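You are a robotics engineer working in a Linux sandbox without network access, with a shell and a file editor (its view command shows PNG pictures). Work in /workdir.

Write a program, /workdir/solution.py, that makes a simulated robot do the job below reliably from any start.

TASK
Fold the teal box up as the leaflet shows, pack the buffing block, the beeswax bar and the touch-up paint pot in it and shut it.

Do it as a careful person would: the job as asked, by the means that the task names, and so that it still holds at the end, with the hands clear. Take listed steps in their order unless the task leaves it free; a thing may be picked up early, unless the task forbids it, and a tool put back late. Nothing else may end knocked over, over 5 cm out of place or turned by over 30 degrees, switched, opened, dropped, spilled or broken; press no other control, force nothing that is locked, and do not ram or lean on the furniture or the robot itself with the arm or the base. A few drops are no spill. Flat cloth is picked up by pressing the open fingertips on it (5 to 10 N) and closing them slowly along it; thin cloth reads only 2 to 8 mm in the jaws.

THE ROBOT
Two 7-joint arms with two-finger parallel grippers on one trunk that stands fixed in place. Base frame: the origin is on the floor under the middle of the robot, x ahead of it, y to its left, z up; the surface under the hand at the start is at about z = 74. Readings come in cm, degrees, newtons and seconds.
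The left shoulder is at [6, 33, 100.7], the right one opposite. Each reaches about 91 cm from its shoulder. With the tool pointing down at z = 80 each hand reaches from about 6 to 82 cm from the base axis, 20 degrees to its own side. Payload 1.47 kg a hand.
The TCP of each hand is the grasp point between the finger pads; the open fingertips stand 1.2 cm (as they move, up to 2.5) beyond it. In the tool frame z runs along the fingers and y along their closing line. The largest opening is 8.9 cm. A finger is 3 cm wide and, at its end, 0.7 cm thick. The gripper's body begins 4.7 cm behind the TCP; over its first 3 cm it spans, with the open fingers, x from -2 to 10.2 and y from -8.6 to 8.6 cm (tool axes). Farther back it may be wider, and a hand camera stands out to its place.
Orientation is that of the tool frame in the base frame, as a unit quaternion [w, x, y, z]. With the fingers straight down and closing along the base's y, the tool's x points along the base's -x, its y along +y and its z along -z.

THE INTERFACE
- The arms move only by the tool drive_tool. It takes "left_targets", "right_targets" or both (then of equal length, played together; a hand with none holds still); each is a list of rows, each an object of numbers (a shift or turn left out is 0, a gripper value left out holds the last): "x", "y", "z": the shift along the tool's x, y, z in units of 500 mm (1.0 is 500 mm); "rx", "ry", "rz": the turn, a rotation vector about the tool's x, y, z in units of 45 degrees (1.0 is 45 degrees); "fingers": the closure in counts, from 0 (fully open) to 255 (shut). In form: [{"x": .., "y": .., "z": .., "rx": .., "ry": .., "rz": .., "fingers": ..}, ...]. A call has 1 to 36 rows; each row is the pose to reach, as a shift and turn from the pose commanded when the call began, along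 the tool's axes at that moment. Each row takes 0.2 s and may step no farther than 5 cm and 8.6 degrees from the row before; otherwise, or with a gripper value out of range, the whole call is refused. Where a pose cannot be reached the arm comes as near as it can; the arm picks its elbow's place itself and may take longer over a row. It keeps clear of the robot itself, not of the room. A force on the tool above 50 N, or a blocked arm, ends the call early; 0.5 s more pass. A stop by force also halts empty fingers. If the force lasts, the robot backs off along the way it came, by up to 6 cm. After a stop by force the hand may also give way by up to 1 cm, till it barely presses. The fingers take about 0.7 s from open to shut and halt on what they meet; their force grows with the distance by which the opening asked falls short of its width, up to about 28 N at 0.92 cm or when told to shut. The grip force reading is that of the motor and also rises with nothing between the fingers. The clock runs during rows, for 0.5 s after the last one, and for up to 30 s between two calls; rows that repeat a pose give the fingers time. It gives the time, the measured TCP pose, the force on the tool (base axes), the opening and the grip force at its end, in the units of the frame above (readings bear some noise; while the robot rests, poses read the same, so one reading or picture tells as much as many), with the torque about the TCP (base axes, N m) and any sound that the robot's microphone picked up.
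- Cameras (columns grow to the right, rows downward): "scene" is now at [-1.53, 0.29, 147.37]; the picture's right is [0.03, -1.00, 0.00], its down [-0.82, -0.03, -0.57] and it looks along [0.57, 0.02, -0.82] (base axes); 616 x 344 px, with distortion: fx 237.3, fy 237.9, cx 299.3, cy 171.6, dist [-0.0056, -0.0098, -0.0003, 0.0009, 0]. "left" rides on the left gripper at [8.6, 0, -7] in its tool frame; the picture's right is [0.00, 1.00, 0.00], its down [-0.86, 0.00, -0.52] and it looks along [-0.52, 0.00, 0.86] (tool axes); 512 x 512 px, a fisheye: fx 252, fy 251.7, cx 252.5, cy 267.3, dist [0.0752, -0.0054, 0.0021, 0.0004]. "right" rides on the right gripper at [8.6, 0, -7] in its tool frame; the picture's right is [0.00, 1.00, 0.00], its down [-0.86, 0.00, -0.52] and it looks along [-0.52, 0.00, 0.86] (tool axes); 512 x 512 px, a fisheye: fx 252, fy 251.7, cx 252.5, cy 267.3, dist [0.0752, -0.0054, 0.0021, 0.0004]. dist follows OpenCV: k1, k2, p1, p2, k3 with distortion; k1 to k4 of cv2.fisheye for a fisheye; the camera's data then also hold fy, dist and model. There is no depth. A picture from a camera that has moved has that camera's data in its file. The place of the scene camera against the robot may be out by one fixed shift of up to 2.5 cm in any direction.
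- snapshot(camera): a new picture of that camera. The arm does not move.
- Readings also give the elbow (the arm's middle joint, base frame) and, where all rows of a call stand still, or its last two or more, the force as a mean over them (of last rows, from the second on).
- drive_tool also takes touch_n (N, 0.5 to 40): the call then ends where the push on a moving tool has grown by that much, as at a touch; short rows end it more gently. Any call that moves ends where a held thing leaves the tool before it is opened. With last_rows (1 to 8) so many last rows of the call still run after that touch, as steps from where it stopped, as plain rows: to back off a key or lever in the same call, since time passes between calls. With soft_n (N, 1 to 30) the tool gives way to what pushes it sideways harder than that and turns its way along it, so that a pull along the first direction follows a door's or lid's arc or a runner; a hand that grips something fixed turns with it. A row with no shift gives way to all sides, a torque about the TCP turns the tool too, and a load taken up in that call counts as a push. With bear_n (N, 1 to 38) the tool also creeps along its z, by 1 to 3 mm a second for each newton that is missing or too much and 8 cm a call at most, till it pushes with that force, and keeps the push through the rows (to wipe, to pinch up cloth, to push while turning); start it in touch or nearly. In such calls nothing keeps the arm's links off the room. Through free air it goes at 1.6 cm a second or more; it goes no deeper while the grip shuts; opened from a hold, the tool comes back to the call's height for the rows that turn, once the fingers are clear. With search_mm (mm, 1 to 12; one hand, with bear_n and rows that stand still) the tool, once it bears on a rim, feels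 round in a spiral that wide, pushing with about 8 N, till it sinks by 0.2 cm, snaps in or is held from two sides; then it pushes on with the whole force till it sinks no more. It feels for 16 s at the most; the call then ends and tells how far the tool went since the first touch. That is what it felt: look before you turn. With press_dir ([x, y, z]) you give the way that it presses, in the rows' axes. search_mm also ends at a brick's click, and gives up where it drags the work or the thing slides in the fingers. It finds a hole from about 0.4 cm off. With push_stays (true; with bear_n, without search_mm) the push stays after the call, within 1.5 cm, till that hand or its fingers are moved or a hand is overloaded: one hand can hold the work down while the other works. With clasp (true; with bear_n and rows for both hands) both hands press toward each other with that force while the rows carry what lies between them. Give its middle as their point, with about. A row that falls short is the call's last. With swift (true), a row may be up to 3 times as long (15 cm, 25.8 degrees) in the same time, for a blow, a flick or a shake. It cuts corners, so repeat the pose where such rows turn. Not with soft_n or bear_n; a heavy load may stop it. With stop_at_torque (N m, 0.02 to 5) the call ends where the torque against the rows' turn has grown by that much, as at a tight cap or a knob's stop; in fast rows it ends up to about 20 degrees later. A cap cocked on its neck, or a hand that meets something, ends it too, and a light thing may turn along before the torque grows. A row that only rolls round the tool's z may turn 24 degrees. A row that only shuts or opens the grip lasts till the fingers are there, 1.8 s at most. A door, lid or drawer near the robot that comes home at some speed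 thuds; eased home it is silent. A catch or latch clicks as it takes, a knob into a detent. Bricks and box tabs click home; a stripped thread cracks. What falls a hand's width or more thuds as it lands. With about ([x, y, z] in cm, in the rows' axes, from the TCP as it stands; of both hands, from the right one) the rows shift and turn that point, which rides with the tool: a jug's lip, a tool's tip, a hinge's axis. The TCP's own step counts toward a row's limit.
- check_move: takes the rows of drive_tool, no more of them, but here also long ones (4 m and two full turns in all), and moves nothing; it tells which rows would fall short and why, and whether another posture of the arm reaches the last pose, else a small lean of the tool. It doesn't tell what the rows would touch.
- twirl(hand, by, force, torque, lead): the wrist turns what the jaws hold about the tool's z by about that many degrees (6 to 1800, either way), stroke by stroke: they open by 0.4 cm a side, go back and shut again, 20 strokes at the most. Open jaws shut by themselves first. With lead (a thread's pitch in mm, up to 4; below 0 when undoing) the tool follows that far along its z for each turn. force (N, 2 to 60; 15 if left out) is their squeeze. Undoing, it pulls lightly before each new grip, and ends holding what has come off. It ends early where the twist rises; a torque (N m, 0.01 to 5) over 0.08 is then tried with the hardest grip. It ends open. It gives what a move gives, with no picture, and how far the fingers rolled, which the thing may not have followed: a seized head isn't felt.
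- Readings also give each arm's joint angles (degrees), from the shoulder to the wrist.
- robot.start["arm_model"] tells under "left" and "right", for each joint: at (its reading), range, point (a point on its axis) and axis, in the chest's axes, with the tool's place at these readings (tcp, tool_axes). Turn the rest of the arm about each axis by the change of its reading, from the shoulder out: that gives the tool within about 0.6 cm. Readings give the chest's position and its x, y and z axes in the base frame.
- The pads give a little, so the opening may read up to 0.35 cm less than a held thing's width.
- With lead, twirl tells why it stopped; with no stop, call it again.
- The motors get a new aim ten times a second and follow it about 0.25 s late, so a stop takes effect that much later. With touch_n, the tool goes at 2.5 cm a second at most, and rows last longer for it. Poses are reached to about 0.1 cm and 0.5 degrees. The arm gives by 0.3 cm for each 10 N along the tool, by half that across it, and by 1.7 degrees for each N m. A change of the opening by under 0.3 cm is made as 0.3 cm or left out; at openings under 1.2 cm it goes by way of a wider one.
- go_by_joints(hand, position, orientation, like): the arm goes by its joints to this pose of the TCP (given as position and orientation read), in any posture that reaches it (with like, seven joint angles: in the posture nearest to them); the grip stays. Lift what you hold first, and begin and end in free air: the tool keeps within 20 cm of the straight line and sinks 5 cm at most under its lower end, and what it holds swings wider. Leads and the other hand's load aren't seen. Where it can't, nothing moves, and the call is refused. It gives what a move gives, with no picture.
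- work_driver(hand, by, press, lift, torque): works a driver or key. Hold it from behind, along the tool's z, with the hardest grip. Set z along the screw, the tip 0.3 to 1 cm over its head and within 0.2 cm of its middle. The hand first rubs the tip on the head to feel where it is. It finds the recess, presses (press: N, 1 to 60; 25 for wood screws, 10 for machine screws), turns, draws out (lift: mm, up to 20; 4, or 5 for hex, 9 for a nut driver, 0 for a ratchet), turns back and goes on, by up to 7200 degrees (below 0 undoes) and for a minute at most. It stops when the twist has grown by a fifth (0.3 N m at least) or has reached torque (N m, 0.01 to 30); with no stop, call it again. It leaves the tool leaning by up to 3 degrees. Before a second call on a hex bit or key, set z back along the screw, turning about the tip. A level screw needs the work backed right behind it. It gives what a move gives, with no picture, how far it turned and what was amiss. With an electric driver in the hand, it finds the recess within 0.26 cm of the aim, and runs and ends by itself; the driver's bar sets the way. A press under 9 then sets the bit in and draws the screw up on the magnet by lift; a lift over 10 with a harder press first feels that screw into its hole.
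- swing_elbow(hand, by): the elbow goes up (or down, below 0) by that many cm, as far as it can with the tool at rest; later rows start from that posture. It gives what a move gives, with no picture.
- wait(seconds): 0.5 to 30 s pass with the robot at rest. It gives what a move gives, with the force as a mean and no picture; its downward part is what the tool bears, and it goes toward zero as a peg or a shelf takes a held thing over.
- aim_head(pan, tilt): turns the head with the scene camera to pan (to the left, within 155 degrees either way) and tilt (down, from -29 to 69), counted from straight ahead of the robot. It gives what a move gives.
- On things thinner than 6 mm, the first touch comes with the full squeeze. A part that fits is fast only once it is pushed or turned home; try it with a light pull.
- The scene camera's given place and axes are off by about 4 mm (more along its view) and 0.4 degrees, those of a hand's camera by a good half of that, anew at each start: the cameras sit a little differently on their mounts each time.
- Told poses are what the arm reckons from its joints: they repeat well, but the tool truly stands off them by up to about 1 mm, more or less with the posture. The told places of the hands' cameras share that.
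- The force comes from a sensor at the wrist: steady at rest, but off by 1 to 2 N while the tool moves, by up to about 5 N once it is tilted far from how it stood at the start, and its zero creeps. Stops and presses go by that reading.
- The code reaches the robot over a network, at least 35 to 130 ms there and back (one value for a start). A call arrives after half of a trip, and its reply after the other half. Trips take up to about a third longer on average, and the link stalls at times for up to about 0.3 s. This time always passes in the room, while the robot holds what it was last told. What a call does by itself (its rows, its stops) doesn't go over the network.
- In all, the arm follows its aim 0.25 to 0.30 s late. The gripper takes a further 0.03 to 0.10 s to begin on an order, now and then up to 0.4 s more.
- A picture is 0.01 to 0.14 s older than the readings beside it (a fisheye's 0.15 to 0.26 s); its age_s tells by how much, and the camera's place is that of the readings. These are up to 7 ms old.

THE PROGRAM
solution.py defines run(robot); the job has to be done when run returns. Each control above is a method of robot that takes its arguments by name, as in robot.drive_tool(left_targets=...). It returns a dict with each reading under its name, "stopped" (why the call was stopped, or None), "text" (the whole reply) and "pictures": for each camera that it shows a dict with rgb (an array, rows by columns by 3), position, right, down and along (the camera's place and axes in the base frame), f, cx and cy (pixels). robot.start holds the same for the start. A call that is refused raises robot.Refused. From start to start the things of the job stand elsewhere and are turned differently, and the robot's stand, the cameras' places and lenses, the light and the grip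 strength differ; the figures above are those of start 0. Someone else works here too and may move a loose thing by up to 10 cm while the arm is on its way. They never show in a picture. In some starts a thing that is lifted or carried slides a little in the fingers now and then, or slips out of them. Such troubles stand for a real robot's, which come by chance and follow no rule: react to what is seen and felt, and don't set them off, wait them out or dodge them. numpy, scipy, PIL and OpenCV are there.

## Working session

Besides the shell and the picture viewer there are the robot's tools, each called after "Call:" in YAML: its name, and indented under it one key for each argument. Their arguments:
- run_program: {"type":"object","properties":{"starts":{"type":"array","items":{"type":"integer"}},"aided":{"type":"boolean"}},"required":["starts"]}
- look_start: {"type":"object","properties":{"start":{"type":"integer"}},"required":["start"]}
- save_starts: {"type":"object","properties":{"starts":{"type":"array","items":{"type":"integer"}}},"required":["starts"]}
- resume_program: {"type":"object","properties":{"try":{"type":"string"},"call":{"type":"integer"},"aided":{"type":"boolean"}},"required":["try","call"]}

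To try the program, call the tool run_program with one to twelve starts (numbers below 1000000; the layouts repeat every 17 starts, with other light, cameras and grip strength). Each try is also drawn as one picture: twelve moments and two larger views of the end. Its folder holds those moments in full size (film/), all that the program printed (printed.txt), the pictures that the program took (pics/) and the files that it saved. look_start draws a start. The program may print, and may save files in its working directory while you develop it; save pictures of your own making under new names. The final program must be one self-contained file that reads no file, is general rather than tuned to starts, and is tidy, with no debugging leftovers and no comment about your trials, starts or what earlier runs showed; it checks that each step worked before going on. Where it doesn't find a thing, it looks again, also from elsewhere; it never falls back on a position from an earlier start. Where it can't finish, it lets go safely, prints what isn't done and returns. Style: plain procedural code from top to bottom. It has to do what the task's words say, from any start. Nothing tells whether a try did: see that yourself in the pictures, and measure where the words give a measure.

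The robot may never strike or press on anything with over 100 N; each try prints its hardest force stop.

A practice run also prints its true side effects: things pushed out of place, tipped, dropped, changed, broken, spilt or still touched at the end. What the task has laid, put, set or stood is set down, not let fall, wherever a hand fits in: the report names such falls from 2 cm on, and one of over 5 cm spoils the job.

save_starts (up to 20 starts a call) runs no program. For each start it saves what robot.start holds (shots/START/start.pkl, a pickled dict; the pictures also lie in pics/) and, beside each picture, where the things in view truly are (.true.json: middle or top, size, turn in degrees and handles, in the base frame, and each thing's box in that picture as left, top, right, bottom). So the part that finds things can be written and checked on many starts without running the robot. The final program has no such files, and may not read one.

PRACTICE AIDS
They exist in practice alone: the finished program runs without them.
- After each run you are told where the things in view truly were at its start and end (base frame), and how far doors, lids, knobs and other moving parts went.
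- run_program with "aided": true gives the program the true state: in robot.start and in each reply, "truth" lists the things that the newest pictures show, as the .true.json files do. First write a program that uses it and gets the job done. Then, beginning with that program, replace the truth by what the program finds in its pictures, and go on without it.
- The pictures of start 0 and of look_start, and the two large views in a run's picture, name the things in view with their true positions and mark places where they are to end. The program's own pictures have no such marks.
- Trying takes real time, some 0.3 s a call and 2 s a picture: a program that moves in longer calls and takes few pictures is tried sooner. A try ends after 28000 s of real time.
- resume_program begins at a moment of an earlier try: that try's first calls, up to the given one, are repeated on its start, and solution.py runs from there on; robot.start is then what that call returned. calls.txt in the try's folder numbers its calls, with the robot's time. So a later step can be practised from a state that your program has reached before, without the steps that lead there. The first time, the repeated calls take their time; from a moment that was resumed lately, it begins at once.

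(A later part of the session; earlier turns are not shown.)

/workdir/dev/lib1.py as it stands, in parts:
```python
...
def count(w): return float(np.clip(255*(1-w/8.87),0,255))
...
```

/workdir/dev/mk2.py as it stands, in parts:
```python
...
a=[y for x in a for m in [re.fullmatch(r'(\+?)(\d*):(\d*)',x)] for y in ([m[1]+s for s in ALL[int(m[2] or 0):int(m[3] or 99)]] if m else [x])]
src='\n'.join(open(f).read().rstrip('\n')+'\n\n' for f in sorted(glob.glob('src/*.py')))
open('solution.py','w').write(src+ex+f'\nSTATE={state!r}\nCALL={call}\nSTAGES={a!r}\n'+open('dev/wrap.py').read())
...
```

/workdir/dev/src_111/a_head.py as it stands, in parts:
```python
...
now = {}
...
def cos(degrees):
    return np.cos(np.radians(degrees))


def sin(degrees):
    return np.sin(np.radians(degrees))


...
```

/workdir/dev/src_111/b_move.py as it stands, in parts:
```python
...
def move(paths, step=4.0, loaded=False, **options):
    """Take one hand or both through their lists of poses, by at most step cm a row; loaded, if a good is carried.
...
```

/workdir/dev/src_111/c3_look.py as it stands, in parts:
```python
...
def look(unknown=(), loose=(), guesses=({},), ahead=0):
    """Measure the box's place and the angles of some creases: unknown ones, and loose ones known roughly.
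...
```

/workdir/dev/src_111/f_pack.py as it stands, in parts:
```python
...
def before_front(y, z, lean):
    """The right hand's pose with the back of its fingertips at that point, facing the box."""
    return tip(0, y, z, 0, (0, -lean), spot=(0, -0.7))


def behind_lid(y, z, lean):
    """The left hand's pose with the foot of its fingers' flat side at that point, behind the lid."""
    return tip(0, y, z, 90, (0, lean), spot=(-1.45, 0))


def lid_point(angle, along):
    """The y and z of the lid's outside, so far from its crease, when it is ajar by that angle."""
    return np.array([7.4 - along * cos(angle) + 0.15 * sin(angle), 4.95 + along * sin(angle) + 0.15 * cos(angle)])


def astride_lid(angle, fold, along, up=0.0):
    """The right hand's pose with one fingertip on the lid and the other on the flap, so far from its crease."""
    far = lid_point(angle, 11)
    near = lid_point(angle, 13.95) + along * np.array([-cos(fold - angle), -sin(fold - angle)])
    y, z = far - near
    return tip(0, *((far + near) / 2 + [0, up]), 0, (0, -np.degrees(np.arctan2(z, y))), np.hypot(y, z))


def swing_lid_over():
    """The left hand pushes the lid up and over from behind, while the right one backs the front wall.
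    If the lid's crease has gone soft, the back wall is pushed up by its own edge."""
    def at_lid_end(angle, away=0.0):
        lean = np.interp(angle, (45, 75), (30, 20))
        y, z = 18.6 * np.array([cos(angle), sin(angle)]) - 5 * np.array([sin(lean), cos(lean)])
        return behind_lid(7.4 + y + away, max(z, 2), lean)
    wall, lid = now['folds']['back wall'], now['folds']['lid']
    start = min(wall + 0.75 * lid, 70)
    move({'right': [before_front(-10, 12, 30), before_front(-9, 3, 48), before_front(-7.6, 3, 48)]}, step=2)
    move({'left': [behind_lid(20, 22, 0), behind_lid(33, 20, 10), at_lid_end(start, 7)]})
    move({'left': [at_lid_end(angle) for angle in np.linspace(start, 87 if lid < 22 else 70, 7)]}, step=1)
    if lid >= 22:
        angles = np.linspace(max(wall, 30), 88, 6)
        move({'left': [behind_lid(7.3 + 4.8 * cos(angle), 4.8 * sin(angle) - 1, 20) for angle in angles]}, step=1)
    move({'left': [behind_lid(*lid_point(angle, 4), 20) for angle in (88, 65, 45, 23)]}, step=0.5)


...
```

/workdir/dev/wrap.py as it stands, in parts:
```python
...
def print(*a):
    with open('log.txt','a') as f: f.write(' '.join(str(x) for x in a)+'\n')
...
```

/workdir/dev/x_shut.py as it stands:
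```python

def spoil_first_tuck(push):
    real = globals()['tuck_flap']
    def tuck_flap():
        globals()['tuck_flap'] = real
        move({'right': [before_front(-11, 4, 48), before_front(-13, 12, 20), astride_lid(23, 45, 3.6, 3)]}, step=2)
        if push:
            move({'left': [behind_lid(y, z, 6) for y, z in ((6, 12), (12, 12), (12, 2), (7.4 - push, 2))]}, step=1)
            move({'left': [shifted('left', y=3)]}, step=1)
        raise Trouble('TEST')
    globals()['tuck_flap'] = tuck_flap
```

Call:
resume_program:
  try: "runs/113_start59"
  call: 338
  aided: true

```text
start 59: the program ran to its end; ended at 810 s after 24 calls; force stops 0; side effects: care buffer was dropped, not set down; buffing block was let fall 11 cm into its place; picture: runs/114_start59/film.png
truly, at the start (base frame, cm): teal box middle [49.1, 13.9, 74.1], turned 24.0 degrees; buffing block middle [29.2, -27.9, 75.9], turned -76.0 degrees; teal box inside top [49.1, 14.1, 74.3], turned 24.0 degrees; beeswax bar middle [36.7, -25.3, 75.9], turned -65.0 degrees; touch-up paint pot middle [44.3, -22.6, 76.1], turned -71.0 degrees; teal box left side middle [39.0, 9.5, 74.1], turned to 0.0 degrees (shut 90.0, open 0.0); teal box back wall middle [45.2, 22.9, 74.1], turned to -0.0 degrees (shut 90.0, open 0.0); teal box left back ear middle [35.1, 18.4, 74.1], turned to 0.0 degrees (shut 90.0, open 0.0); teal box front wall middle [53.1, 4.9, 74.1], turned to -0.0 degrees (shut 90.0, open 0.0); teal box left front ear middle [43.0, 0.3, 74.1], turned to -0.0 degrees (shut 90.0, open 0.0); teal box wall top middle [54.2, 2.4, 74.1], turned to -0.0 degrees (shut 90.0, open 0.0); teal box right side middle [59.3, 18.4, 74.1], turned to 0.0 degrees (shut 90.0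, open 0.0); teal box inner wall middle [55.3, 0.0, 74.1], turned to 0.0 degrees (shut 90.0, open 0.0); small goods board middle [36.7, -25.3, 74.4], turned -71.0 degrees; teal box right back ear middle [55.3, 27.3, 74.1], turned to 0.0 degrees (shut 90.0, open 0.0); teal box lid middle [41.5, 31.5, 74.1], turned to 0.0 degrees (shut 90.0, open 0.0)
truly, at the end (base frame, cm): teal box middle [39.6, 8.9, 74.1], turned 0.0 degrees; buffing block middle [43.9, -0.8, 75.0], turned 0.0 degrees; teal box inside top [39.6, 9.0, 74.3], turned 0.0 degrees; beeswax bar middle [41.9, 6.3, 75.3], turned -4.0 degrees; touch-up paint pot middle [46.0, 10.8, 75.5], turned -81.0 degrees; teal box lid flap middle [39.7, 20.1, 92.3], turned to 62.5 degrees (shut 90.0, open 0.0); teal box lid middle [39.7, 20.7, 84.4], turned to 37.1 degrees (shut 90.0, open 0.0); teal box right lid wing middle [47.5, 18.9, 84.9], turned to 102.8 degrees (shut 90.0, open 0.0); teal box left lid wing middle [31.6, 19.0, 84.9], turned to 93.8 degrees (shut 90.0, open 0.0); teal box wall top middle [39.6, 1.8, 79.0], turned to 86.3 degrees (shut 90.0, open 0.0); teal box inner wall middle [39.6, 2.1, 76.6], turned to 92.9 degrees (shut 90.0, open 0.0); teal box front wall middle [39.6, 1.4, 76.6], turned to 89.4 degrees (shut 90.0, open 0.0); teal box right side middle [48.3, 8.8, 76.6], turned to 90.5 degrees (shut 90.0, open 0.0); teal box left side middle [31.0, 8.9, 76.6], turned to 90.7 degrees (shut 90.0, open 0.0); teal box right back ear middle [45.6, 15.8, 76.5], turned to 91.3 degrees (shut 90.0, open 0.0); teal box left back ear middle [33.8, 15.9, 76.5], turned to 90.9 degrees (shut 90.0, open 0.0)
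truly, parts that move: teal box left side turns from 90 (shut) to 0 (open) degrees: 0 at the start, 0 to 90.8 on the way, 90.7 at the end; teal box back wall turns from 90 (shut) to 0 (open) degrees: -0 at the start, -0 to 91.5 on the way, 44.7 at the end; teal box left back ear turns from 90 (shut) to 0 (open) degrees: 0 at the start, 0 to 115.2 on the way, 90.9 at the end; teal box front wall turns from 90 (shut) to 0 (open) degrees: -0 at the start, -0 to 90.6 on the way, 89.4 at the end; teal box left front ear turns from 90 (shut) to 0 (open) degrees: -0 at the start, -0 to -0 on the way, -0 at the end; teal box wall top turns from 90 (shut) to 0 (open) degrees: -0 at the start, -0 to 86.5 on the way, 86.3 at the end; teal box right side turns from 90 (shut) to 0 (open) degrees: 0 at the start, 0 to 90.6 on the way, 90.5 at the end; teal box inner wall turns from 90 (shut) to 0 (open) degrees: 0 at the start, 0 to 94.1 on the way, 92.9 at the end
```

```bash
cd /workdir && cat runs/114_start59/log.txt | cut -c1-200; ls runs/114_start59/film
```

```text
== 338 D['both (40,16,0)
339 swing_lid_ LS=91 RS=91 LB=91 RB=91 FW=89 WT=86 IW=93 BW=45 LID=30 LW=94 RW=103 FL=62 l:(0.0,13.9,23.6)F(-0,1,0) r:(0.1,-8.1,2.5)F(-0,-0,-1)
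340 swing_lid_ l:(0.0,20.6,12.2)F(-0,1,0) r:(0.1,-8.1,2.5)F(-0,-0,-1)
341 swing_lid_ BW=51 l:(0.0,13.3,12.2)F(0,1,0) r:(0.1,-8.1,2.5)F(0,-0,-1)
342 swing_lid_ BW=83 LID=38 off=(0.1,-0.3,0.1),-0.1,t0 l:(0.0,9.0,3.3)F(-0,4,1) r:(0.1,-8.1,2.5)F(0,-2,-0)
343 swing_lid_ LB=115 RB=115 BW=92 off=(0.5,-1.2,1.8),-0.1,t13 l:(0.4,6.5,6.7)F(-0,31,9) r:(0.5,-9.6,2.4)F(-2,-23,4)
== 343 swing_l (40,16,0)
344 tuck_flap  LB=91 RB=91 BW=48 FL=66 off=(-0.2,-7.1,0.1),-1.1,t0 l:(0.0,5.3,6.2)F(-0,3,0) r:(0.1,-5.7,12.4)F(0,-1,0)o=6.12
345 tuck_flap  LID=36 FL=74 off=(-0.1,-7.4,0.1),-0.1,t0 l:(0.0,5.2,6.2)F(-0,2,1) r:(0.0,-5.9,8.8)F(-0,0,0)o=6.12
346 tuck_flap  FL=62 off=(-0.1,-7.4,0.1),-0.1,t0 l:(0.0,8.9,3.9)F(0,1,0) r:(0.1,-5.9,8.9)F(0,0,0)o=6.12
347 tuck_flap  off=(-0.1,-7.4,0.1),-0.1,t0 l:(0.0,9.0,3.9)F(0,1,0) r:(-0.0,-5.0,8.6)F(0,-0,-0)o=4.73
348 tuck_flap  off=(-0.1,-7.4,0.1),-0.1,t0 l:(0.0,9.0,3.9)F(0,1,0) r:(0.0,-4.5,8.4)F(-0,-0,-0)o=3.8
349 tuck_flap  off=(-0.1,-7.4,0.1),-0.1,t0 l:(0.0,9.0,3.9)F(0,1,0) r:(0.0,-4.1,8.4)F(-0,-0,-0)o=2.99
350 tuck_flap  off=(-0.1,-7.4,0.1),-0.1,t0 l:(0.0,9.0,3.9)F(0,1,0) r:(-0.0,-4.2,7.6)F(-0,-0,0)o=2.73
351 tuck_flap  off=(-0.1,-7.4,0.1),-0.1,t0 l:(0.0,9.0,3.9)F(0,1,0) r:(0.1,-4.5,6.9)F(-0,-0,0)o=2.73
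352 tuck_flap  off=(-0.1,-7.4,0.1),-0.1,t0 l:(0.0,9.0,3.9)F(0,1,0) r:(0.0,-4.9,6.2)F(-0,0,-0)o=3.13
353 tuck_flap  off=(-0.1,-7.4,0.1),-0.1,t0 l:(0.0,9.0,3.9)F(0,1,0) r:(0.0,-5.3,6.1)F(-0,0,-0)o=3.71
354 tuck_flap  off=(-0.1,-7.4,0.1),-0.1,t0 l:(0.0,9.0,3.9)F(0,1,0) r:(0.0,-5.7,5.9)F(-0,0,0)o=4.41
355 tuck_flap  off=(-0.1,-7.4,0.1),-0.1,t0 l:(0.0,9.0,3.9)F(0,1,0) r:(0.1,-6.2,5.3)F(0,0,0)o=5.19
356 tuck_flap  off=(-0.1,-7.4,0.1),-0.1,t0 l:(0.0,9.0,3.9)F(0,1,0) r:(0.1,-6.2,4.7)F(-0,0,-0)o=5.19
357 tuck_flap  BW=45 off=(-0.1,-7.4,0.1),-0.1,t0 l:(-0.0,11.0,3.9)F(0,1,0) r:(0.0,-6.2,7.8)F(-0,0,-0)o=5.19
== 357 tuck_fl (40,16,0)
362 look 0.91 BW~46/45 LID~35/37 FL~64/62
== 362 look(lo (40,9,-0)
00_584s.png
01_615s.png
02_615s.png
03_649s.png
04_684s.png
05_684s.png
06_722s.png
07_722s.png
08_764s.png
09_806s.png
10_806s.png
11_810s.png
```

View /workdir/runs/114_start59/film.png

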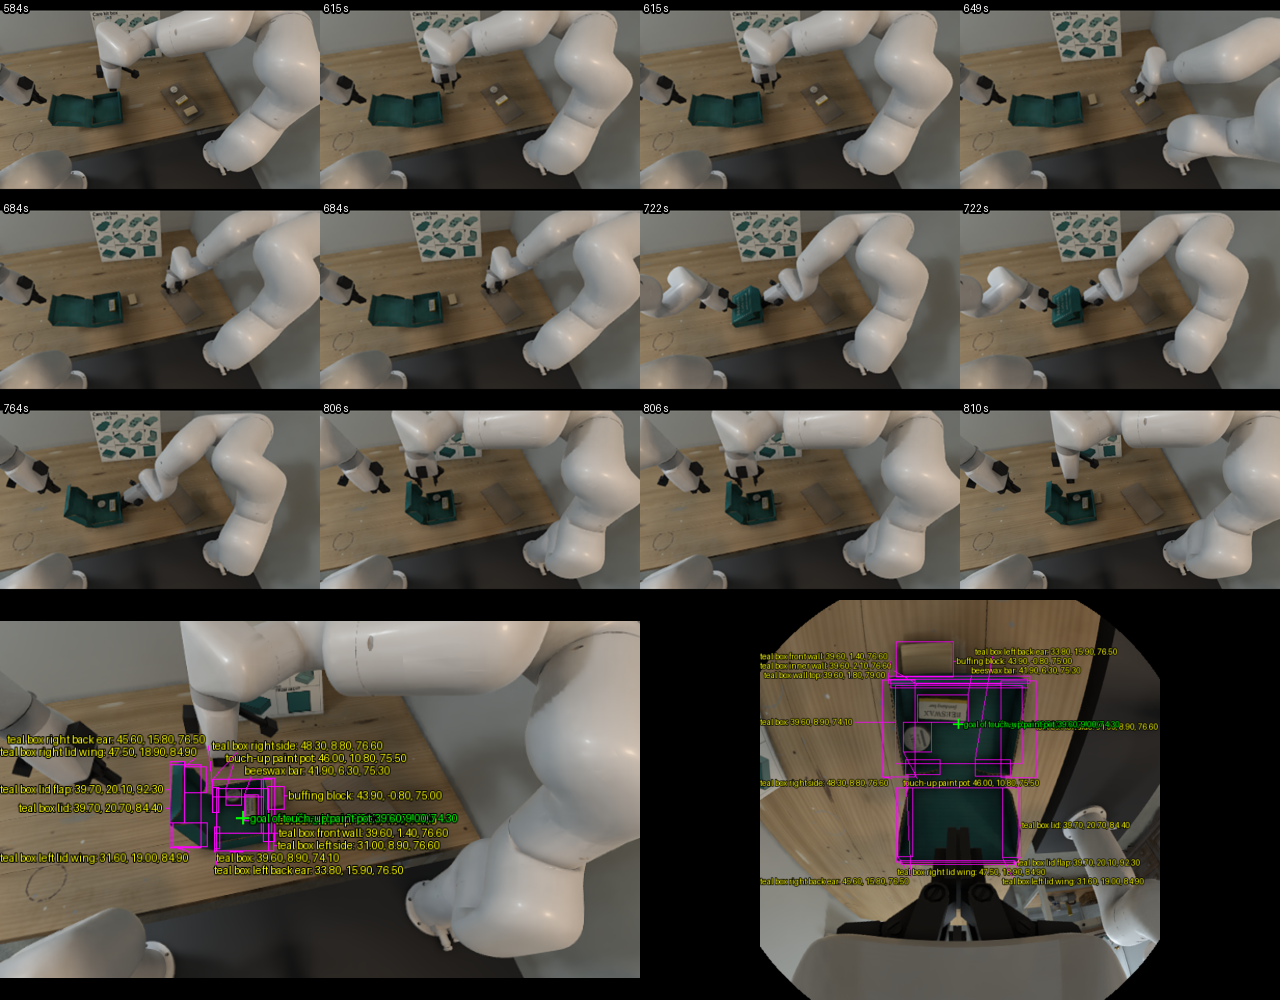

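```bash
cd /workdir && python3 - <<'EOF'
def sub(f,a,b):
    s=open(f).read(); assert s.count(a)==1,(f,a); open(f,'w').write(s.replace(a,b))
import glob
f=[p for p in glob.glob('src/*.py') if 'def swing_lid_over' in open(p).read()][0]; print(f)
sub(f,'''def lid_point(angle, along):
    """The y and z of the lid's outside, so far from its crease, when it is ajar by that angle."""
    return np.array([7.4 - along * cos(angle) + 0.15 * sin(angle), 4.95 + along * sin(angle) + 0.15 * cos(angle)])
''','''def lid_point(angle, along, wall=90):
    """The y and z of the lid's outside, so far from its crease, when it is ajar by that angle."""
    return np.array([7.4 + 4.8 * cos(wall) - along * cos(angle) + 0.15 * sin(angle),
                     0.15 + 4.8 * sin(wall) + along * sin(angle) + 0.15 * cos(angle)])
''')
sub(f,"the back wall is pushed up by its own edge.","it is pushed close to that crease, so that the back wall goes up first.")
sub(f,'''    if lid >= 22:
        angles = np.linspace(max(wall, 30), 88, 6)
        move({'left': [behind_lid(7.3 + 4.8 * cos(angle), 4.8 * sin(angle) - 1, 20) for angle in angles]}, step=1)
    move({'left': [behind_lid(*lid_point(angle, 4), 20) for angle in (88, 65, 45, 23)]}, step=0.5)
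''','''    if lid < 22:
        path = [lid_point(angle, 4) for angle in (88, 65, 45, 23)]
    else:
        path = [lid_point(180 - angle - lid, 2, angle) for angle in np.linspace(wall, 90, 6)] + [lid_point(23, 2)]
    move({'left': [behind_lid(*point, 20) for point in path]}, step=0.5)
''')
EOF
cat >> dev/x_shut.py <<'EOF'


def first_try(kind):
    swing_lid_over()
    move({'right': [before_front(-11, 4, 48), before_front(-13, 12, 20), astride_lid(23, 45, 3.6, 3)]}, step=2)
    if kind > 0:
        move({'right': [astride_lid(21, 45, 3.6)]}, step=0.5)
        move({'left': [behind_lid(y, z, 6) for y, z in ((6, 9), (9.5, 8), (9.5, 4.1), (7.4, 4.1))]}, step=1)
    if kind == 1:
        for stage in (22, 75, 3), (22, 97, 2.8), (22, 116, 2.8), (17, 120, 2.3):
            move({'right': [astride_lid(*stage)] * 2}, step=0.3)
    if kind == 2:
        move({'right': [astride_lid(a, 45, 3.6) for a in (12, 5, 5, 5)]}, step=0.5)
    shut = {'back wall': 88, 'lid': 91, 'flap': 88, 'left wing': 90, 'right wing': 90}
    sprung = dict(now['folds'], **{'back wall': 46, 'lid': 50, 'flap': 50})
    look(loose=['back wall', 'lid', 'flap'], guesses=[shut, sprung, {}])
EOF
python3 dev/mk2.py dev/x_shut.py 0:14 "first_try(0)" "D['both']=1" "+shut_box()"
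```

```text
src/f_pack.py
```

Call:
run_program:
  starts: [74]
  aided: true

```text
start 74: the program ran to its end; ended at 755 s after 339 calls; force stops 0; side effects: none; picture: runs/115_start74/film.png
truly, at the start (base frame, cm): teal box middle [46.0, 11.5, 74.1], turned -83.0 degrees; buffing block middle [47.4, -20.7, 75.9], turned 70.0 degrees; teal box inside top [46.1, 11.6, 74.3], turned -83.0 degrees; beeswax bar middle [39.6, -18.7, 75.9], turned 81.0 degrees; touch-up paint pot middle [31.9, -16.7, 76.1], turned 75.0 degrees; teal box front wall middle [36.2, 10.3, 74.1], turned to -0.0 degrees (shut 90.0, open 0.0); teal box left side middle [44.6, 22.5, 74.1], turned to 0.0 degrees (shut 90.0, open 0.0); teal box wall top middle [33.5, 10.0, 74.1], turned to -0.0 degrees (shut 90.0, open 0.0); teal box back wall middle [55.7, 12.8, 74.1], turned to -0.0 degrees (shut 90.0, open 0.0); teal box left front ear middle [34.7, 21.3, 74.1], turned to -0.0 degrees (shut 90.0, open 0.0); teal box right side middle [47.3, 0.6, 74.1], turned to 0.0 degrees (shut 90.0, open 0.0); small goods board middle [39.6, -18.7, 74.4], turned 75.0 degrees; teal box inner wall middle [30.8, 9.6, 74.1], turned to 0.0 degrees (shut 90.0, open 0.0); teal box left back ear middle [54.3, 23.7, 74.1], turned to 0.0 degrees (shut 90.0, open 0.0); teal box right front ear middle [37.4, -0.7, 74.1], turned to -0.0 degrees (shut 90.0, open 0.0); teal box right back ear middle [57.0, 1.8, 74.1], turned to 0.0 degrees (shut 90.0, open 0.0)
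truly, at the end (base frame, cm): teal box wall top middle [39.6, 7.1, 79.0], turned to 83.3 degrees (shut 90.0, open 0.0); teal box lid middle [39.6, 15.0, 78.9], turned to 93.2 degrees (shut 90.0, open 0.0); teal box lid flap middle [39.6, 8.0, 76.8], turned to 86.5 degrees (shut 90.0, open 0.0); teal box inner wall middle [39.6, 7.5, 76.7], turned to 95.8 degrees (shut 90.0, open 0.0); teal box front wall middle [39.6, 6.8, 76.6], turned to 89.4 degrees (shut 90.0, open 0.0); teal box back wall middle [39.6, 21.8, 76.6], turned to 87.5 degrees (shut 90.0, open 0.0); teal box right side middle [48.2, 14.2, 76.6], turned to 89.9 degrees (shut 90.0, open 0.0); teal box left side middle [31.0, 14.2, 76.6], turned to 90.7 degrees (shut 90.0, open 0.0); small goods board middle [39.6, -18.7, 74.4], turned 75.0 degrees
truly, parts that move: teal box front wall turns from 90 (shut) to 0 (open) degrees: -0 at the start, -0 to 90.5 on the way, 89.4 at the end; teal box left side turns from 90 (shut) to 0 (open) degrees: 0 at the start, 0 to 151.3 on the way, 90.7 at the end; teal box wall top turns from 90 (shut) to 0 (open) degrees: -0 at the start, -0 to 98.6 on the way, 83.3 at the end; teal box back wall turns from 90 (shut) to 0 (open) degrees: -0 at the start, -0.2 to 90.6 on the way, 87.5 at the end; teal box left front ear turns from 90 (shut) to 0 (open) degrees: -0 at the start, -47.4 to 168.7 on the way, 89.6 at the end; teal box right side turns from 90 (shut) to 0 (open) degrees: 0 at the start, 0 to 150 on the way, 89.9 at the end; teal box inner wall turns from 90 (shut) to 0 (open) degrees: 0 at the start, -1.6 to 99.8 on the way, 95.8 at the end; teal box left back ear turns from 90 (shut) to 0 (open) degrees: 0 at the start, -47.3 to 172 on the way, 89.5 at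 the end
```

```bash
cd /workdir && d=$(ls -d runs/*/ | sort -V | tail -1); echo $d; grep room $d/log.txt; sed -n '/== [0-9]* pack_go/,$p' $d/log.txt | cut -c1-170 | head -50
```

```text
runs/115_start74/
    room 18.5 79.5 -8.7 {'bar': '(39.6,-18.7,81.0)', 'ock': '(47.4,-20.8,71.5)', 'pot': '(32.0,-16.7,0.0)'}
== 306 pack_go (40,16,-1)
316 look 0.89 BW~45/65 LID~36/32 FL~59/63 BW=65 LID=32
== 316 first_t (40,15,0)
== 316 D['both (40,15,0)
317 swing_lid_ l:(0.3,24.1,18.5)F(-1,-0,1) r:(-0.0,-8.1,2.4)F(0,1,-0)
318 swing_lid_ l:(0.1,20.3,12.3)F(-1,0,1) r:(-0.0,-8.1,2.5)F(0,1,-0)
319 swing_lid_ l:(0.0,13.3,12.2)F(-1,0,1) r:(-0.0,-8.1,2.5)F(0,1,-0)
320 swing_lid_ BW=91 LID=55 off=(0.0,-0.2,0.1),-0.2,t0 l:(0.1,7.2,5.5)F(-1,2,5) r:(-0.1,-8.0,2.5)F(-0,-0,0)
321 tuck_flap  off=(0.0,-0.3,0.1),-0.2,t0 l:(0.1,7.1,5.5)F(-1,1,5) r:(-0.0,-5.7,12.3)F(0,-0,-0)o=6.03
322 tuck_flap  LID=67 off=(0.0,-0.3,0.1),-0.2,t0 l:(0.0,7.0,5.3)F(-1,-0,0) r:(0.0,-5.9,8.9)F(0,-0,1)o=6.03
323 tuck_flap  off=(0.0,-0.3,0.1),-0.2,t0 l:(0.0,8.9,3.9)F(-0,0,1) r:(0.0,-5.8,8.9)F(-0,0,1)o=6.03
324 tuck_flap  BW=88 LID=71 FL=72 off=(0.0,-0.4,0.1),-0.2,t0 l:(0.0,8.9,3.9)F(-0,0,1) r:(-0.0,-5.0,8.6)F(0,-0,1)o=4.77
325 tuck_flap  BW=86 FL=95 off=(0.0,-0.4,0.1),-0.2,t0 l:(0.0,9.0,3.9)F(-0,3,0) r:(0.0,-4.5,8.5)F(-0,-2,1)o=3.63
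326 tuck_flap  LID=73 FL=112 off=(0.0,-0.4,0.1),-0.2,t0 l:(0.0,9.0,3.9)F(-0,4,1) r:(0.0,-4.1,8.5)F(0,-3,1)o=3.07
327 tuck_flap  LB=89 RB=89 LID=76 off=(0.0,-0.4,0.1),-0.2,t0 l:(0.0,9.0,3.9)F(-1,4,1) r:(0.1,-4.3,7.8)F(0,-4,2)o=2.85
328 tuck_flap  LID=80 off=(0.0,-0.3,0.1),-0.2,t0 l:(0.0,9.0,3.9)F(-0,4,0) r:(0.0,-4.6,7.0)F(0,-5,3)o=2.66
329 tuck_flap  LID=83 FL=95 off=(0.0,-0.3,0.1),-0.2,t0 l:(0.0,9.0,3.9)F(-1,3,1) r:(0.0,-4.9,6.3)F(0,-3,1)o=3.18
330 tuck_flap  LID=86 FL=91 off=(0.0,-0.5,0.1),-0.2,t0 l:(0.0,8.9,3.9)F(-0,0,1) r:(0.0,-5.3,6.1)F(-0,0,0)o=3.66
331 tuck_flap  off=(0.0,-0.5,0.1),-0.2,t0 l:(0.0,8.9,3.9)F(-1,-0,1) r:(-0.0,-5.7,5.9)F(0,1,1)o=4.4
332 tuck_flap  LID=90 FL=89 off=(0.0,-0.6,0.1),-0.2,t0 l:(0.0,8.9,3.9)F(-1,-0,0) r:(0.0,-6.2,5.3)F(-0,1,1)o=5.25
333 tuck_flap  LID=93 FL=86 off=(0.0,-0.6,0.1),-0.2,t0 l:(0.0,8.9,3.9)F(-1,-0,1) r:(0.0,-6.2,4.7)F(-0,-0,1)o=5.22
334 tuck_flap  off=(0.0,-0.6,0.1),-0.2,t0 l:(0.1,10.9,3.9)F(-0,0,1) r:(-0.0,-6.2,7.7)F(-0,0,-0)o=5.22
339 look 0.99 BW~86/88 LID~89/93 FL~88/86
== 339 shut_bo (40,14,-0)
```

```bash
cd /workdir && ls -d runs/*/ | sort -V | tail -2 && diff -r dev/src_111 src; python3 dev/mk2.py 115_start74@306 dev/x_shut.py "first_try(1)" "D['both']=1" "+shut_box()"
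```

```text
runs/114_start59/
runs/115_start74/
diff -r dev/src_111/d_place.py src/d_place.py
22c22
<     now['far'] = x[np.isin(labels, sheets)].min() if sheets else now['edge'] + 52
---
>     now['far'] = x[np.isin(labels, sheets)].min(initial=np.inf)
diff -r dev/src_111/f_pack.py src/f_pack.py
179c179
< def lid_point(angle, along):
---
> def lid_point(angle, along, wall=90):
181c181,182
<     return np.array([7.4 - along * cos(angle) + 0.15 * sin(angle), 4.95 + along * sin(angle) + 0.15 * cos(angle)])
---
>     return np.array([7.4 + 4.8 * cos(wall) - along * cos(angle) + 0.15 * sin(angle),
>                      0.15 + 4.8 * sin(wall) + along * sin(angle) + 0.15 * cos(angle)])
194c195
<     If the lid's crease has gone soft, the back wall is pushed up by its own edge."""
---
>     If the lid's crease has gone soft, it is pushed close to that crease, so that the back wall goes up first."""
204,207c205,209
<     if lid >= 22:
<         angles = np.linspace(max(wall, 30), 88, 6)
<         move({'left': [behind_lid(7.3 + 4.8 * cos(angle), 4.8 * sin(angle) - 1, 20) for angle in angles]}, step=1)
<     move({'left': [behind_lid(*lid_point(angle, 4), 20) for angle in (88, 65, 45, 23)]}, step=0.5)
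---
>     if lid < 22:
>         path = [lid_point(angle, 4) for angle in (88, 65, 45, 23)]
>     else:
>         path = [lid_point(180 - angle - lid, 2, angle) for angle in np.linspace(wall, 90, 6)] + [lid_point(23, 2)]
>     move({'left': [behind_lid(*point, 20) for point in path]}, step=0.5)
diff -r dev/src_111/g_run.py src/g_run.py
4c4
<     now.update(robot=robot, reply=robot.start, table=74.0, box=np.array([50.0, 15.0, -90.0]), clicks=0,
---
>     now.update(robot=robot, reply=robot.start, table=74.0, box=np.zeros(3), clicks=0,
19a20,21
>     if now['far'] == np.inf:
>         measure_room(views + views_from(over_table(54)))
runs/115_start74 306
```

Call:
resume_program:
  try: "runs/115_start74"
  call: 306
  aided: true

```text
start 74: the program ran to its end; ended at 767 s after 40 calls; force stops 0; side effects: none; picture: runs/116_start74/film.png
truly, at the start (base frame, cm): teal box middle [46.0, 11.5, 74.1], turned -83.0 degrees; buffing block middle [47.4, -20.7, 75.9], turned 70.0 degrees; teal box inside top [46.1, 11.6, 74.3], turned -83.0 degrees; beeswax bar middle [39.6, -18.7, 75.9], turned 81.0 degrees; touch-up paint pot middle [31.9, -16.7, 76.1], turned 75.0 degrees; teal box front wall middle [36.2, 10.3, 74.1], turned to -0.0 degrees (shut 90.0, open 0.0); teal box left side middle [44.6, 22.5, 74.1], turned to 0.0 degrees (shut 90.0, open 0.0); teal box wall top middle [33.5, 10.0, 74.1], turned to -0.0 degrees (shut 90.0, open 0.0); teal box back wall middle [55.7, 12.8, 74.1], turned to -0.0 degrees (shut 90.0, open 0.0); teal box left front ear middle [34.7, 21.3, 74.1], turned to -0.0 degrees (shut 90.0, open 0.0); teal box right side middle [47.3, 0.6, 74.1], turned to 0.0 degrees (shut 90.0, open 0.0); small goods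 board middle [39.6, -18.7, 74.4], turned 75.0 degrees; teal box inner wall middle [30.8, 9.6, 74.1], turned to 0.0 degrees (shut 90.0, open 0.0); teal box left back ear middle [54.3, 23.7, 74.1], turned to 0.0 degrees (shut 90.0, open 0.0); teal box right front ear middle [37.4, -0.7, 74.1], turned to -0.0 degrees (shut 90.0, open 0.0); teal box right back ear middle [57.0, 1.8, 74.1], turned to 0.0 degrees (shut 90.0, open 0.0)
truly, at the end (base frame, cm): teal box wall top middle [39.6, 8.4, 79.0], turned to 83.0 degrees (shut 90.0, open 0.0); teal box lid middle [39.6, 16.2, 78.8], turned to 93.6 degrees (shut 90.0, open 0.0); teal box lid flap middle [39.6, 9.2, 76.7], turned to 86.1 degrees (shut 90.0, open 0.0); teal box inner wall middle [39.6, 8.8, 76.7], turned to 96.0 degrees (shut 90.0, open 0.0); teal box front wall middle [39.6, 8.0, 76.6], turned to 89.4 degrees (shut 90.0, open 0.0); teal box back wall middle [39.6, 23.0, 76.6], turned to 87.5 degrees (shut 90.0, open 0.0); teal box left side middle [31.0, 15.4, 76.6], turned to 90.7 degrees (shut 90.0, open 0.0); teal box right side middle [48.2, 15.5, 76.6], turned to 89.9 degrees (shut 90.0, open 0.0); small goods board middle [39.6, -18.7, 74.4], turned 75.0 degrees
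truly, parts that move: teal box front wall turns from 90 (shut) to 0 (open) degrees: -0 at the start, -0 to 90.5 on the way, 89.4 at the end; teal box left side turns from 90 (shut) to 0 (open) degrees: 0 at the start, 0 to 151.3 on the way, 90.7 at the end; teal box wall top turns from 90 (shut) to 0 (open) degrees: -0 at the start, -0 to 98.6 on the way, 83 at the end; teal box back wall turns from 90 (shut) to 0 (open) degrees: -0 at the start, -0.2 to 90.6 on the way, 87.5 at the end; teal box left front ear turns from 90 (shut) to 0 (open) degrees: -0 at the start, -47.4 to 168.7 on the way, 89.6 at the end; teal box right side turns from 90 (shut) to 0 (open) degrees: 0 at the start, 0 to 150 on the way, 89.9 at the end; teal box inner wall turns from 90 (shut) to 0 (open) degrees: 0 at the start, -1.6 to 99.8 on the way, 96 at the end; teal box left back ear turns from 90 (shut) to 0 (open) degrees: 0 at the start, -47.3 to 172 on the way, 89.5 at the end
```

```bash
cd /workdir && d=$(ls -d runs/*/ | sort -V | tail -1); echo $d; cut -c1-150 $d/log.txt | head -34
```

```text
runs/116_start74/
323 look 0.89 BW~46/55 LID~48/43 FL~49/64 LS=91 RS=90 LF=90 RF=90 LB=89 RB=89 FW=89 WT=83 IW=96 BW=55 LID=43 LW=94 RW=103 FL=64
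== 323 first_t (40,16,0)
== 323 D['both (40,16,0)
324 swing_lid_ l:(0.1,22.9,18.4)F(-1,-0,1) r:(-0.0,-8.0,2.4)F(0,1,-0)
325 swing_lid_ l:(0.0,20.3,12.3)F(-1,0,1) r:(-0.0,-8.0,2.4)F(-0,1,-0)
326 swing_lid_ l:(-0.0,13.3,12.3)F(-1,0,1) r:(-0.0,-8.0,2.4)F(0,1,-0)
327 swing_lid_ BW=88 LID=64 l:(-0.0,7.0,5.4)F(-1,1,4) r:(-0.0,-8.0,2.4)F(0,-0,-0)
328 tuck_flap  l:(-0.0,7.0,5.4)F(-1,1,3) r:(-0.0,-5.7,12.3)F(0,0,-0)o=6.03
329 tuck_flap  LID=71 l:(-0.1,7.0,5.3)F(-1,0,1) r:(-0.0,-5.8,8.8)F(0,0,1)o=6.03
330 tuck_flap  l:(0.0,9.0,3.9)F(-0,1,1) r:(-0.0,-5.9,8.8)F(-0,-0,1)o=6.03
331 tuck_flap  FL=73 off=(0.0,-0.2,0.1),-0.0,t0 l:(0.0,8.9,3.9)F(-0,1,1) r:(-0.1,-5.0,8.6)F(-0,-1,0)o=4.77
332 tuck_flap  FL=93 off=(0.0,-0.2,0.1),-0.0,t0 l:(0.0,9.0,3.9)F(-0,3,1) r:(-0.0,-4.5,8.5)F(0,-2,1)o=3.89
333 tuck_flap  FL=114 off=(0.0,-0.2,0.1),-0.0,t0 l:(0.0,9.0,3.9)F(-0,4,1) r:(0.0,-4.1,8.3)F(-1,-2,1)o=2.89
334 tuck_flap  BW=86 LID=76 off=(0.0,-0.2,0.1),-0.0,t0 l:(0.0,9.1,3.9)F(-0,5,1) r:(0.0,-4.3,7.7)F(-1,-4,2)o=2.74
335 tuck_flap  LID=81 FL=110 off=(0.0,-0.2,0.1),-0.0,t0 l:(0.0,9.0,3.9)F(-0,5,0) r:(0.0,-4.6,7.0)F(-1,-4,2)o=2.66
336 tuck_flap  LID=83 FL=95 off=(0.0,-0.2,0.1),-0.0,t0 l:(0.0,9.0,3.9)F(-0,3,0) r:(0.0,-4.9,6.2)F(0,-3,1)o=3.15
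337 tuck_flap  LID=85 FL=92 off=(0.0,-0.5,0.1),-0.0,t0 l:(0.0,8.9,3.9)F(-0,0,0) r:(-0.1,-5.2,6.1)F(-1,1,1)o=3.77
338 tuck_flap  LID=88 off=(0.0,-0.5,0.1),-0.0,t0 l:(0.0,8.9,3.9)F(-0,0,0) r:(0.0,-5.7,5.8)F(0,0,0)o=4.44
339 tuck_flap  LID=90 FL=89 off=(0.0,-0.5,0.1),-0.0,t0 l:(0.0,8.9,3.9)F(-0,0,1) r:(-0.0,-6.1,5.3)F(-0,1,1)o=5.29
340 tuck_flap  LID=94 FL=86 off=(0.0,-0.5,0.1),-0.0,t0 l:(0.0,8.9,3.9)F(-0,0,0) r:(-0.0,-6.1,4.6)F(0,0,0)o=5.25
341 tuck_flap  off=(0.0,-0.5,0.1),-0.0,t0 l:(0.0,10.9,3.9)F(-0,-0,0) r:(-0.0,-6.2,7.7)F(0,0,-0)o=5.25
346 look 0.99 BW~86/88 LID~92/94 FL~88/86
== 346 shut_bo (40,15,0)
```

```bash
cd /workdir && python3 dev/mk2.py 115_start74@306 dev/x_shut.py "first_try(2)" "shut_box()"
```

```text
runs/115_start74 306
```

Call:
resume_program:
  try: "runs/115_start74"
  call: 306
  aided: true

```text
start 74: the program ran to its end; ended at 763 s after 37 calls; force stops 0; side effects: none; picture: runs/117_start74/film.png
truly, at the start (base frame, cm): teal box middle [46.0, 11.5, 74.1], turned -83.0 degrees; buffing block middle [47.4, -20.7, 75.9], turned 70.0 degrees; teal box inside top [46.1, 11.6, 74.3], turned -83.0 degrees; beeswax bar middle [39.6, -18.7, 75.9], turned 81.0 degrees; touch-up paint pot middle [31.9, -16.7, 76.1], turned 75.0 degrees; teal box front wall middle [36.2, 10.3, 74.1], turned to -0.0 degrees (shut 90.0, open 0.0); teal box left side middle [44.6, 22.5, 74.1], turned to 0.0 degrees (shut 90.0, open 0.0); teal box wall top middle [33.5, 10.0, 74.1], turned to -0.0 degrees (shut 90.0, open 0.0); teal box back wall middle [55.7, 12.8, 74.1], turned to -0.0 degrees (shut 90.0, open 0.0); teal box left front ear middle [34.7, 21.3, 74.1], turned to -0.0 degrees (shut 90.0, open 0.0); teal box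 right side middle [47.3, 0.6, 74.1], turned to 0.0 degrees (shut 90.0, open 0.0); small goods board middle [39.6, -18.7, 74.4], turned 75.0 degrees; teal box inner wall middle [30.8, 9.6, 74.1], turned to 0.0 degrees (shut 90.0, open 0.0); teal box left back ear middle [54.3, 23.7, 74.1], turned to 0.0 degrees (shut 90.0, open 0.0); teal box right front ear middle [37.4, -0.7, 74.1], turned to -0.0 degrees (shut 90.0, open 0.0); teal box right back ear middle [57.0, 1.8, 74.1], turned to 0.0 degrees (shut 90.0, open 0.0)
truly, at the end (base frame, cm): teal box wall top middle [39.7, 8.2, 79.0], turned to 83.0 degrees (shut 90.0, open 0.0); teal box lid middle [39.7, 16.0, 78.8], turned to 93.6 degrees (shut 90.0, open 0.0); teal box lid flap middle [39.7, 9.0, 76.7], turned to 86.1 degrees (shut 90.0, open 0.0); teal box inner wall middle [39.7, 8.6, 76.7], turned to 96.0 degrees (shut 90.0, open 0.0); teal box front wall middle [39.7, 7.9, 76.6], turned to 89.4 degrees (shut 90.0, open 0.0); teal box back wall middle [39.7, 22.8, 76.6], turned to 87.5 degrees (shut 90.0, open 0.0); teal box right side middle [48.3, 15.3, 76.6], turned to 89.9 degrees (shut 90.0, open 0.0); teal box left side middle [31.1, 15.3, 76.6], turned to 90.7 degrees (shut 90.0, open 0.0); small goods board middle [39.6, -18.7, 74.4], turned 75.0 degrees
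truly, parts that move: teal box front wall turns from 90 (shut) to 0 (open) degrees: -0 at the start, -0 to 89.5 on the way, 89.4 at the end; teal box left side turns from 90 (shut) to 0 (open) degrees: 0 at the start, 0 to 90.7 on the way, 90.7 at the end; teal box wall top turns from 90 (shut) to 0 (open) degrees: -0 at the start, -0 to 83 on the way, 83 at the end; teal box back wall turns from 90 (shut) to 0 (open) degrees: -0 at the start, -0 to 90.6 on the way, 87.5 at the end; teal box left front ear turns from 90 (shut) to 0 (open) degrees: -0 at the start, -0 to -0 on the way, -0 at the end; teal box right side turns from 90 (shut) to 0 (open) degrees: 0 at the start, 0 to 90 on the way, 89.9 at the end; teal box inner wall turns from 90 (shut) to 0 (open) degrees: 0 at the start, 0 to 96.1 on the way, 96 at the end; teal box left back ear turns from 90 (shut) to 0 (open) degrees: 0 at the start, 0 to 91.2 on the way, 89.5 at the end
```

```bash
cd /workdir && d=$(ls -d runs/*/ | sort -V | tail -1); echo $d; cut -c1-170 $d/log.txt | head -20; python3 dev/mk2.py 115_start74@306 dev/x_shut.py "spoil_first_tuck(4);shut_box()"
```

```text
runs/117_start74/
320 look 0.89 BW~46/51 LID~50/44 FL~48/54 LS=91 RS=90 LB=91 RB=89 FW=89 WT=83 IW=96 BW=51 LID=44 LW=94 RW=103 FL=54
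== 320 first_t (40,16,-0)
343 look 0.99 BW~86/88 LID~92/94 FL~88/86 BW=88 LID=94 FL=86
== 343 shut_bo (40,15,-0)
runs/115_start74 306
```

Call:
resume_program:
  try: "runs/115_start74"
  call: 306
  aided: true

```text
start 74: the program ran to its end; ended at 783 s after 46 calls; force stops 0; side effects: none; picture: runs/118_start74/film.png
truly, at the start (base frame, cm): teal box middle [46.0, 11.5, 74.1], turned -83.0 degrees; buffing block middle [47.4, -20.7, 75.9], turned 70.0 degrees; teal box inside top [46.1, 11.6, 74.3], turned -83.0 degrees; beeswax bar middle [39.6, -18.7, 75.9], turned 81.0 degrees; touch-up paint pot middle [31.9, -16.7, 76.1], turned 75.0 degrees; teal box front wall middle [36.2, 10.3, 74.1], turned to -0.0 degrees (shut 90.0, open 0.0); teal box left side middle [44.6, 22.5, 74.1], turned to 0.0 degrees (shut 90.0, open 0.0); teal box wall top middle [33.5, 10.0, 74.1], turned to -0.0 degrees (shut 90.0, open 0.0); teal box back wall middle [55.7, 12.8, 74.1], turned to -0.0 degrees (shut 90.0, open 0.0); teal box left front ear middle [34.7, 21.3, 74.1], turned to -0.0 degrees (shut 90.0, open 0.0); teal box right side middle [47.3, 0.6, 74.1], turned to 0.0 degrees (shut 90.0, open 0.0); small goods board middle [39.6, -18.7, 74.4], turned 75.0 degrees; teal box inner wall middle [30.8, 9.6, 74.1], turned to 0.0 degrees (shut 90.0, open 0.0); teal box left back ear middle [54.3, 23.7, 74.1], turned to 0.0 degrees (shut 90.0, open 0.0); teal box right front ear middle [37.4, -0.7, 74.1], turned to -0.0 degrees (shut 90.0, open 0.0); teal box right back ear middle [57.0, 1.8, 74.1], turned to 0.0 degrees (shut 90.0, open 0.0)
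truly, at the end (base frame, cm): teal box wall top middle [39.7, 8.5, 79.0], turned to 84.0 degrees (shut 90.0, open 0.0); teal box lid middle [39.7, 16.3, 78.9], turned to 93.2 degrees (shut 90.0, open 0.0); teal box lid flap middle [39.7, 9.3, 76.8], turned to 86.5 degrees (shut 90.0, open 0.0); teal box inner wall middle [39.7, 8.9, 76.7], turned to 95.1 degrees (shut 90.0, open 0.0); teal box front wall middle [39.7, 8.1, 76.6], turned to 89.4 degrees (shut 90.0, open 0.0); teal box back wall middle [39.8, 23.1, 76.6], turned to 87.4 degrees (shut 90.0, open 0.0); teal box left lid wing middle [31.6, 16.1, 77.1], turned to 93.9 degrees (shut 90.0, open 0.0); teal box right side middle [48.4, 15.5, 76.6], turned to 89.9 degrees (shut 90.0, open 0.0); teal box left side middle [31.1, 15.6, 76.6], turned to 90.7 degrees (shut 90.0, open 0.0); small goods board middle [39.6, -18.7, 74.4], turned 75.0 degrees
truly, parts that move: teal box front wall turns from 90 (shut) to 0 (open) degrees: -0 at the start, -0 to 89.5 on the way, 89.4 at the end; teal box left side turns from 90 (shut) to 0 (open) degrees: 0 at the start, 0 to 90.7 on the way, 90.7 at the end; teal box wall top turns from 90 (shut) to 0 (open) degrees: -0 at the start, -0 to 84.1 on the way, 84 at the end; teal box back wall turns from 90 (shut) to 0 (open) degrees: -0 at the start, -0 to 90.6 on the way, 87.4 at the end; teal box left front ear turns from 90 (shut) to 0 (open) degrees: -0 at the start, -0 to -0 on the way, -0 at the end; teal box right side turns from 90 (shut) to 0 (open) degrees: 0 at the start, 0 to 90 on the way, 89.9 at the end; teal box inner wall turns from 90 (shut) to 0 (open) degrees: 0 at the start, 0 to 96.5 on the way, 95.1 at the end; teal box left back ear turns from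 90 (shut) to 0 (open) degrees: 0 at the start, 0 to 91.2 on the way, 89.5 at the end
```

```bash
cd /workdir && d=$(ls -d runs/*/ | sort -V | tail -1); echo $d; cut -c1-170 $d/log.txt | head -20
cat > dev/x_leaf.py <<'EOF'

def hide_leaflet_once():
    real = globals()['measure_room']
    def measure_room(views):
        globals()['measure_room'] = real
        real(views)
        now['far'] = np.inf
    globals()['measure_room'] = measure_room
EOF
python3 dev/mk2.py dev/x_leaf.py "hide_leaflet_once();survey()" 1:2
```

```text
runs/118_start74/
shutting the lid: TEST
319 look 0.88 BW~43/71 LID~36/31 FL~58/64 LS=91 RS=90 LB=91 RB=91 FW=89 WT=83 IW=96 BW=71 LID=31 LW=94 RW=103 FL=64
329 look 0.86  BW=45 off=(0.0,-0.0,0.1),-1.0,t0
352 look 0.99 BW~86/87 LID~89/93 FL~90/86 BW=87 LID=93 FL=86
== 352 spoil_f (40,16,-0)
```

Call:
run_program:
  starts: [60]
  aided: true

```text
start 60: the program ran to its end; ended at 101 s after 46 calls; force stops 0; side effects: none; picture: runs/119_start60/film.png
truly, at the start (base frame, cm): teal box middle [41.6, 20.5, 74.1], turned -10.0 degrees; buffing block middle [34.7, -23.8, 75.9], turned -35.0 degrees; teal box inside top [41.6, 20.7, 74.3], turned -10.0 degrees; beeswax bar middle [38.7, -16.8, 75.9], turned -24.0 degrees; touch-up paint pot middle [42.6, -9.9, 76.1], turned -30.0 degrees; teal box front wall middle [39.9, 10.9, 74.1], turned to -0.0 degrees (shut 90.0, open 0.0); teal box wall top middle [39.4, 8.2, 74.1], turned to -0.0 degrees (shut 90.0, open 0.0); teal box right side middle [52.5, 18.6, 74.1], turned to 0.0 degrees (shut 90.0, open 0.0); teal box right front ear middle [50.7, 8.8, 74.1], turned to -0.0 degrees (shut 90.0, open 0.0); teal box inner wall middle [38.9, 5.5, 74.1], turned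 to 0.0 degrees (shut 90.0, open 0.0); small goods board middle [38.7, -16.8, 74.4], turned -30.0 degrees; teal box back wall middle [43.3, 30.2, 74.1], turned to -0.0 degrees (shut 90.0, open 0.0); teal box left side middle [30.7, 22.5, 74.1], turned to 0.0 degrees (shut 90.0, open 0.0); teal box left front ear middle [29.0, 12.6, 74.1], turned to -0.0 degrees (shut 90.0, open 0.0); teal box right back ear middle [54.2, 28.2, 74.1], turned to 0.0 degrees (shut 90.0, open 0.0); teal box left back ear middle [32.4, 32.1, 74.1], turned to 0.0 degrees (shut 90.0, open 0.0)
truly, at the end (base frame, cm): teal box middle [39.3, 17.4, 74.2], turned -82.0 degrees; buffing block middle [34.7, -23.8, 75.9], turned -35.0 degrees; teal box inside top [39.5, 17.5, 74.3], turned -82.0 degrees; beeswax bar middle [38.7, -16.8, 75.9], turned -24.0 degrees; touch-up paint pot middle [42.6, -9.9, 76.1], turned -30.0 degrees; teal box left back ear middle [47.5, 29.7, 74.2], turned to 0.1 degrees (shut 90.0, open 0.0); teal box left lid wing middle [57.2, 30.1, 74.2], turned to 0.0 degrees (shut 90.0, open 0.0); teal box back wall middle [49.1, 18.8, 74.2], turned to -0.1 degrees (shut 90.0, open 0.0); teal box lid middle [58.3, 20.1, 74.2], turned to 0.1 degrees (shut 90.0, open 0.0); small goods board middle [38.7, -16.8, 74.4], turned -30.0 degrees; teal box left side middle [37.8, 28.4, 74.2], turned to -0.1 degrees (shut 90.0, open 0.0); teal box lid flap middle [67.0, 21.3, 74.1], turned to -0.0 degrees (shut 90.0, open 0.0); teal box right lid wing middle [60.0, 10.2, 74.2], turned to 0.1 degrees (shut 90.0, open 0.0); teal box right back ear middle [50.5, 7.9, 74.2], turned to 0.1 degrees (shut 90.0, open 0.0); teal box right side middle [40.9, 6.5, 74.2], turned to -0.1 degrees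 (shut 90.0, open 0.0); care kit box leaflet middle [83.3, 18.1, 87.3], turned -106.0 degrees
truly, parts that move: teal box front wall turns from 90 (shut) to 0 (open) degrees: -0 at the start, -0 to -0 on the way, 0 at the end; teal box wall top turns from 90 (shut) to 0 (open) degrees: -0 at the start, -0 to -0 on the way, -0 at the end; teal box right side turns from 90 (shut) to 0 (open) degrees: 0 at the start, -0.1 to 0 on the way, -0.1 at the end; teal box right front ear turns from 90 (shut) to 0 (open) degrees: -0 at the start, -0 to 0.1 on the way, 0.1 at the end; teal box inner wall turns from 90 (shut) to 0 (open) degrees: 0 at the start, 0 to 0 on the way, 0 at the end; teal box back wall turns from 90 (shut) to 0 (open) degrees: -0 at the start, -0.2 to 0.1 on the way, -0.1 at the end; teal box left side turns from 90 (shut) to 0 (open) degrees: 0 at the start, -0.1 to 0 on the way, -0.1 at the end; teal box left front ear turns from 90 (shut) to 0 (open) degrees: -0 at the start, -0 to -0 on the way, 0 at the end
```

```bash
cd /workdir && d=$(ls -d runs/*/ | sort -V | tail -1); echo $d; cut -c1-170 $d/log.txt | head -20
```

```text
runs/119_start60/
  7 found 1.00 (41.4,20.6,-10.1) off=(0.2,-0.0,0.1),0.1,t0
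    room 18.5 69.0 -1.9 {'bar': '(38.5,-16.7,156.5)', 'ock': '(34.5,-23.8,145.0)', 'pot': '(42.5,-9.9,0.0)'}
    room 18.5 68.5 -1.9 {'bar': '(38.5,-16.7,156.5)', 'ock': '(34.5,-23.8,145.0)', 'pot': '(42.5,-9.9,0.0)'}
 28 calib 0.98 (0.30,0.29,0.03,0.11,-0.26,0.03) (0.05,0.03,0.09,0.10,-0.14,-0.14)
== 30 hide_le (42,21,-10)
 38 found 1.00 (40.7,20.5,-50.1)
 46 found 1.00 (39.3,17.4,-82.1)
== 46 lay_bla (39,17,-82)
```

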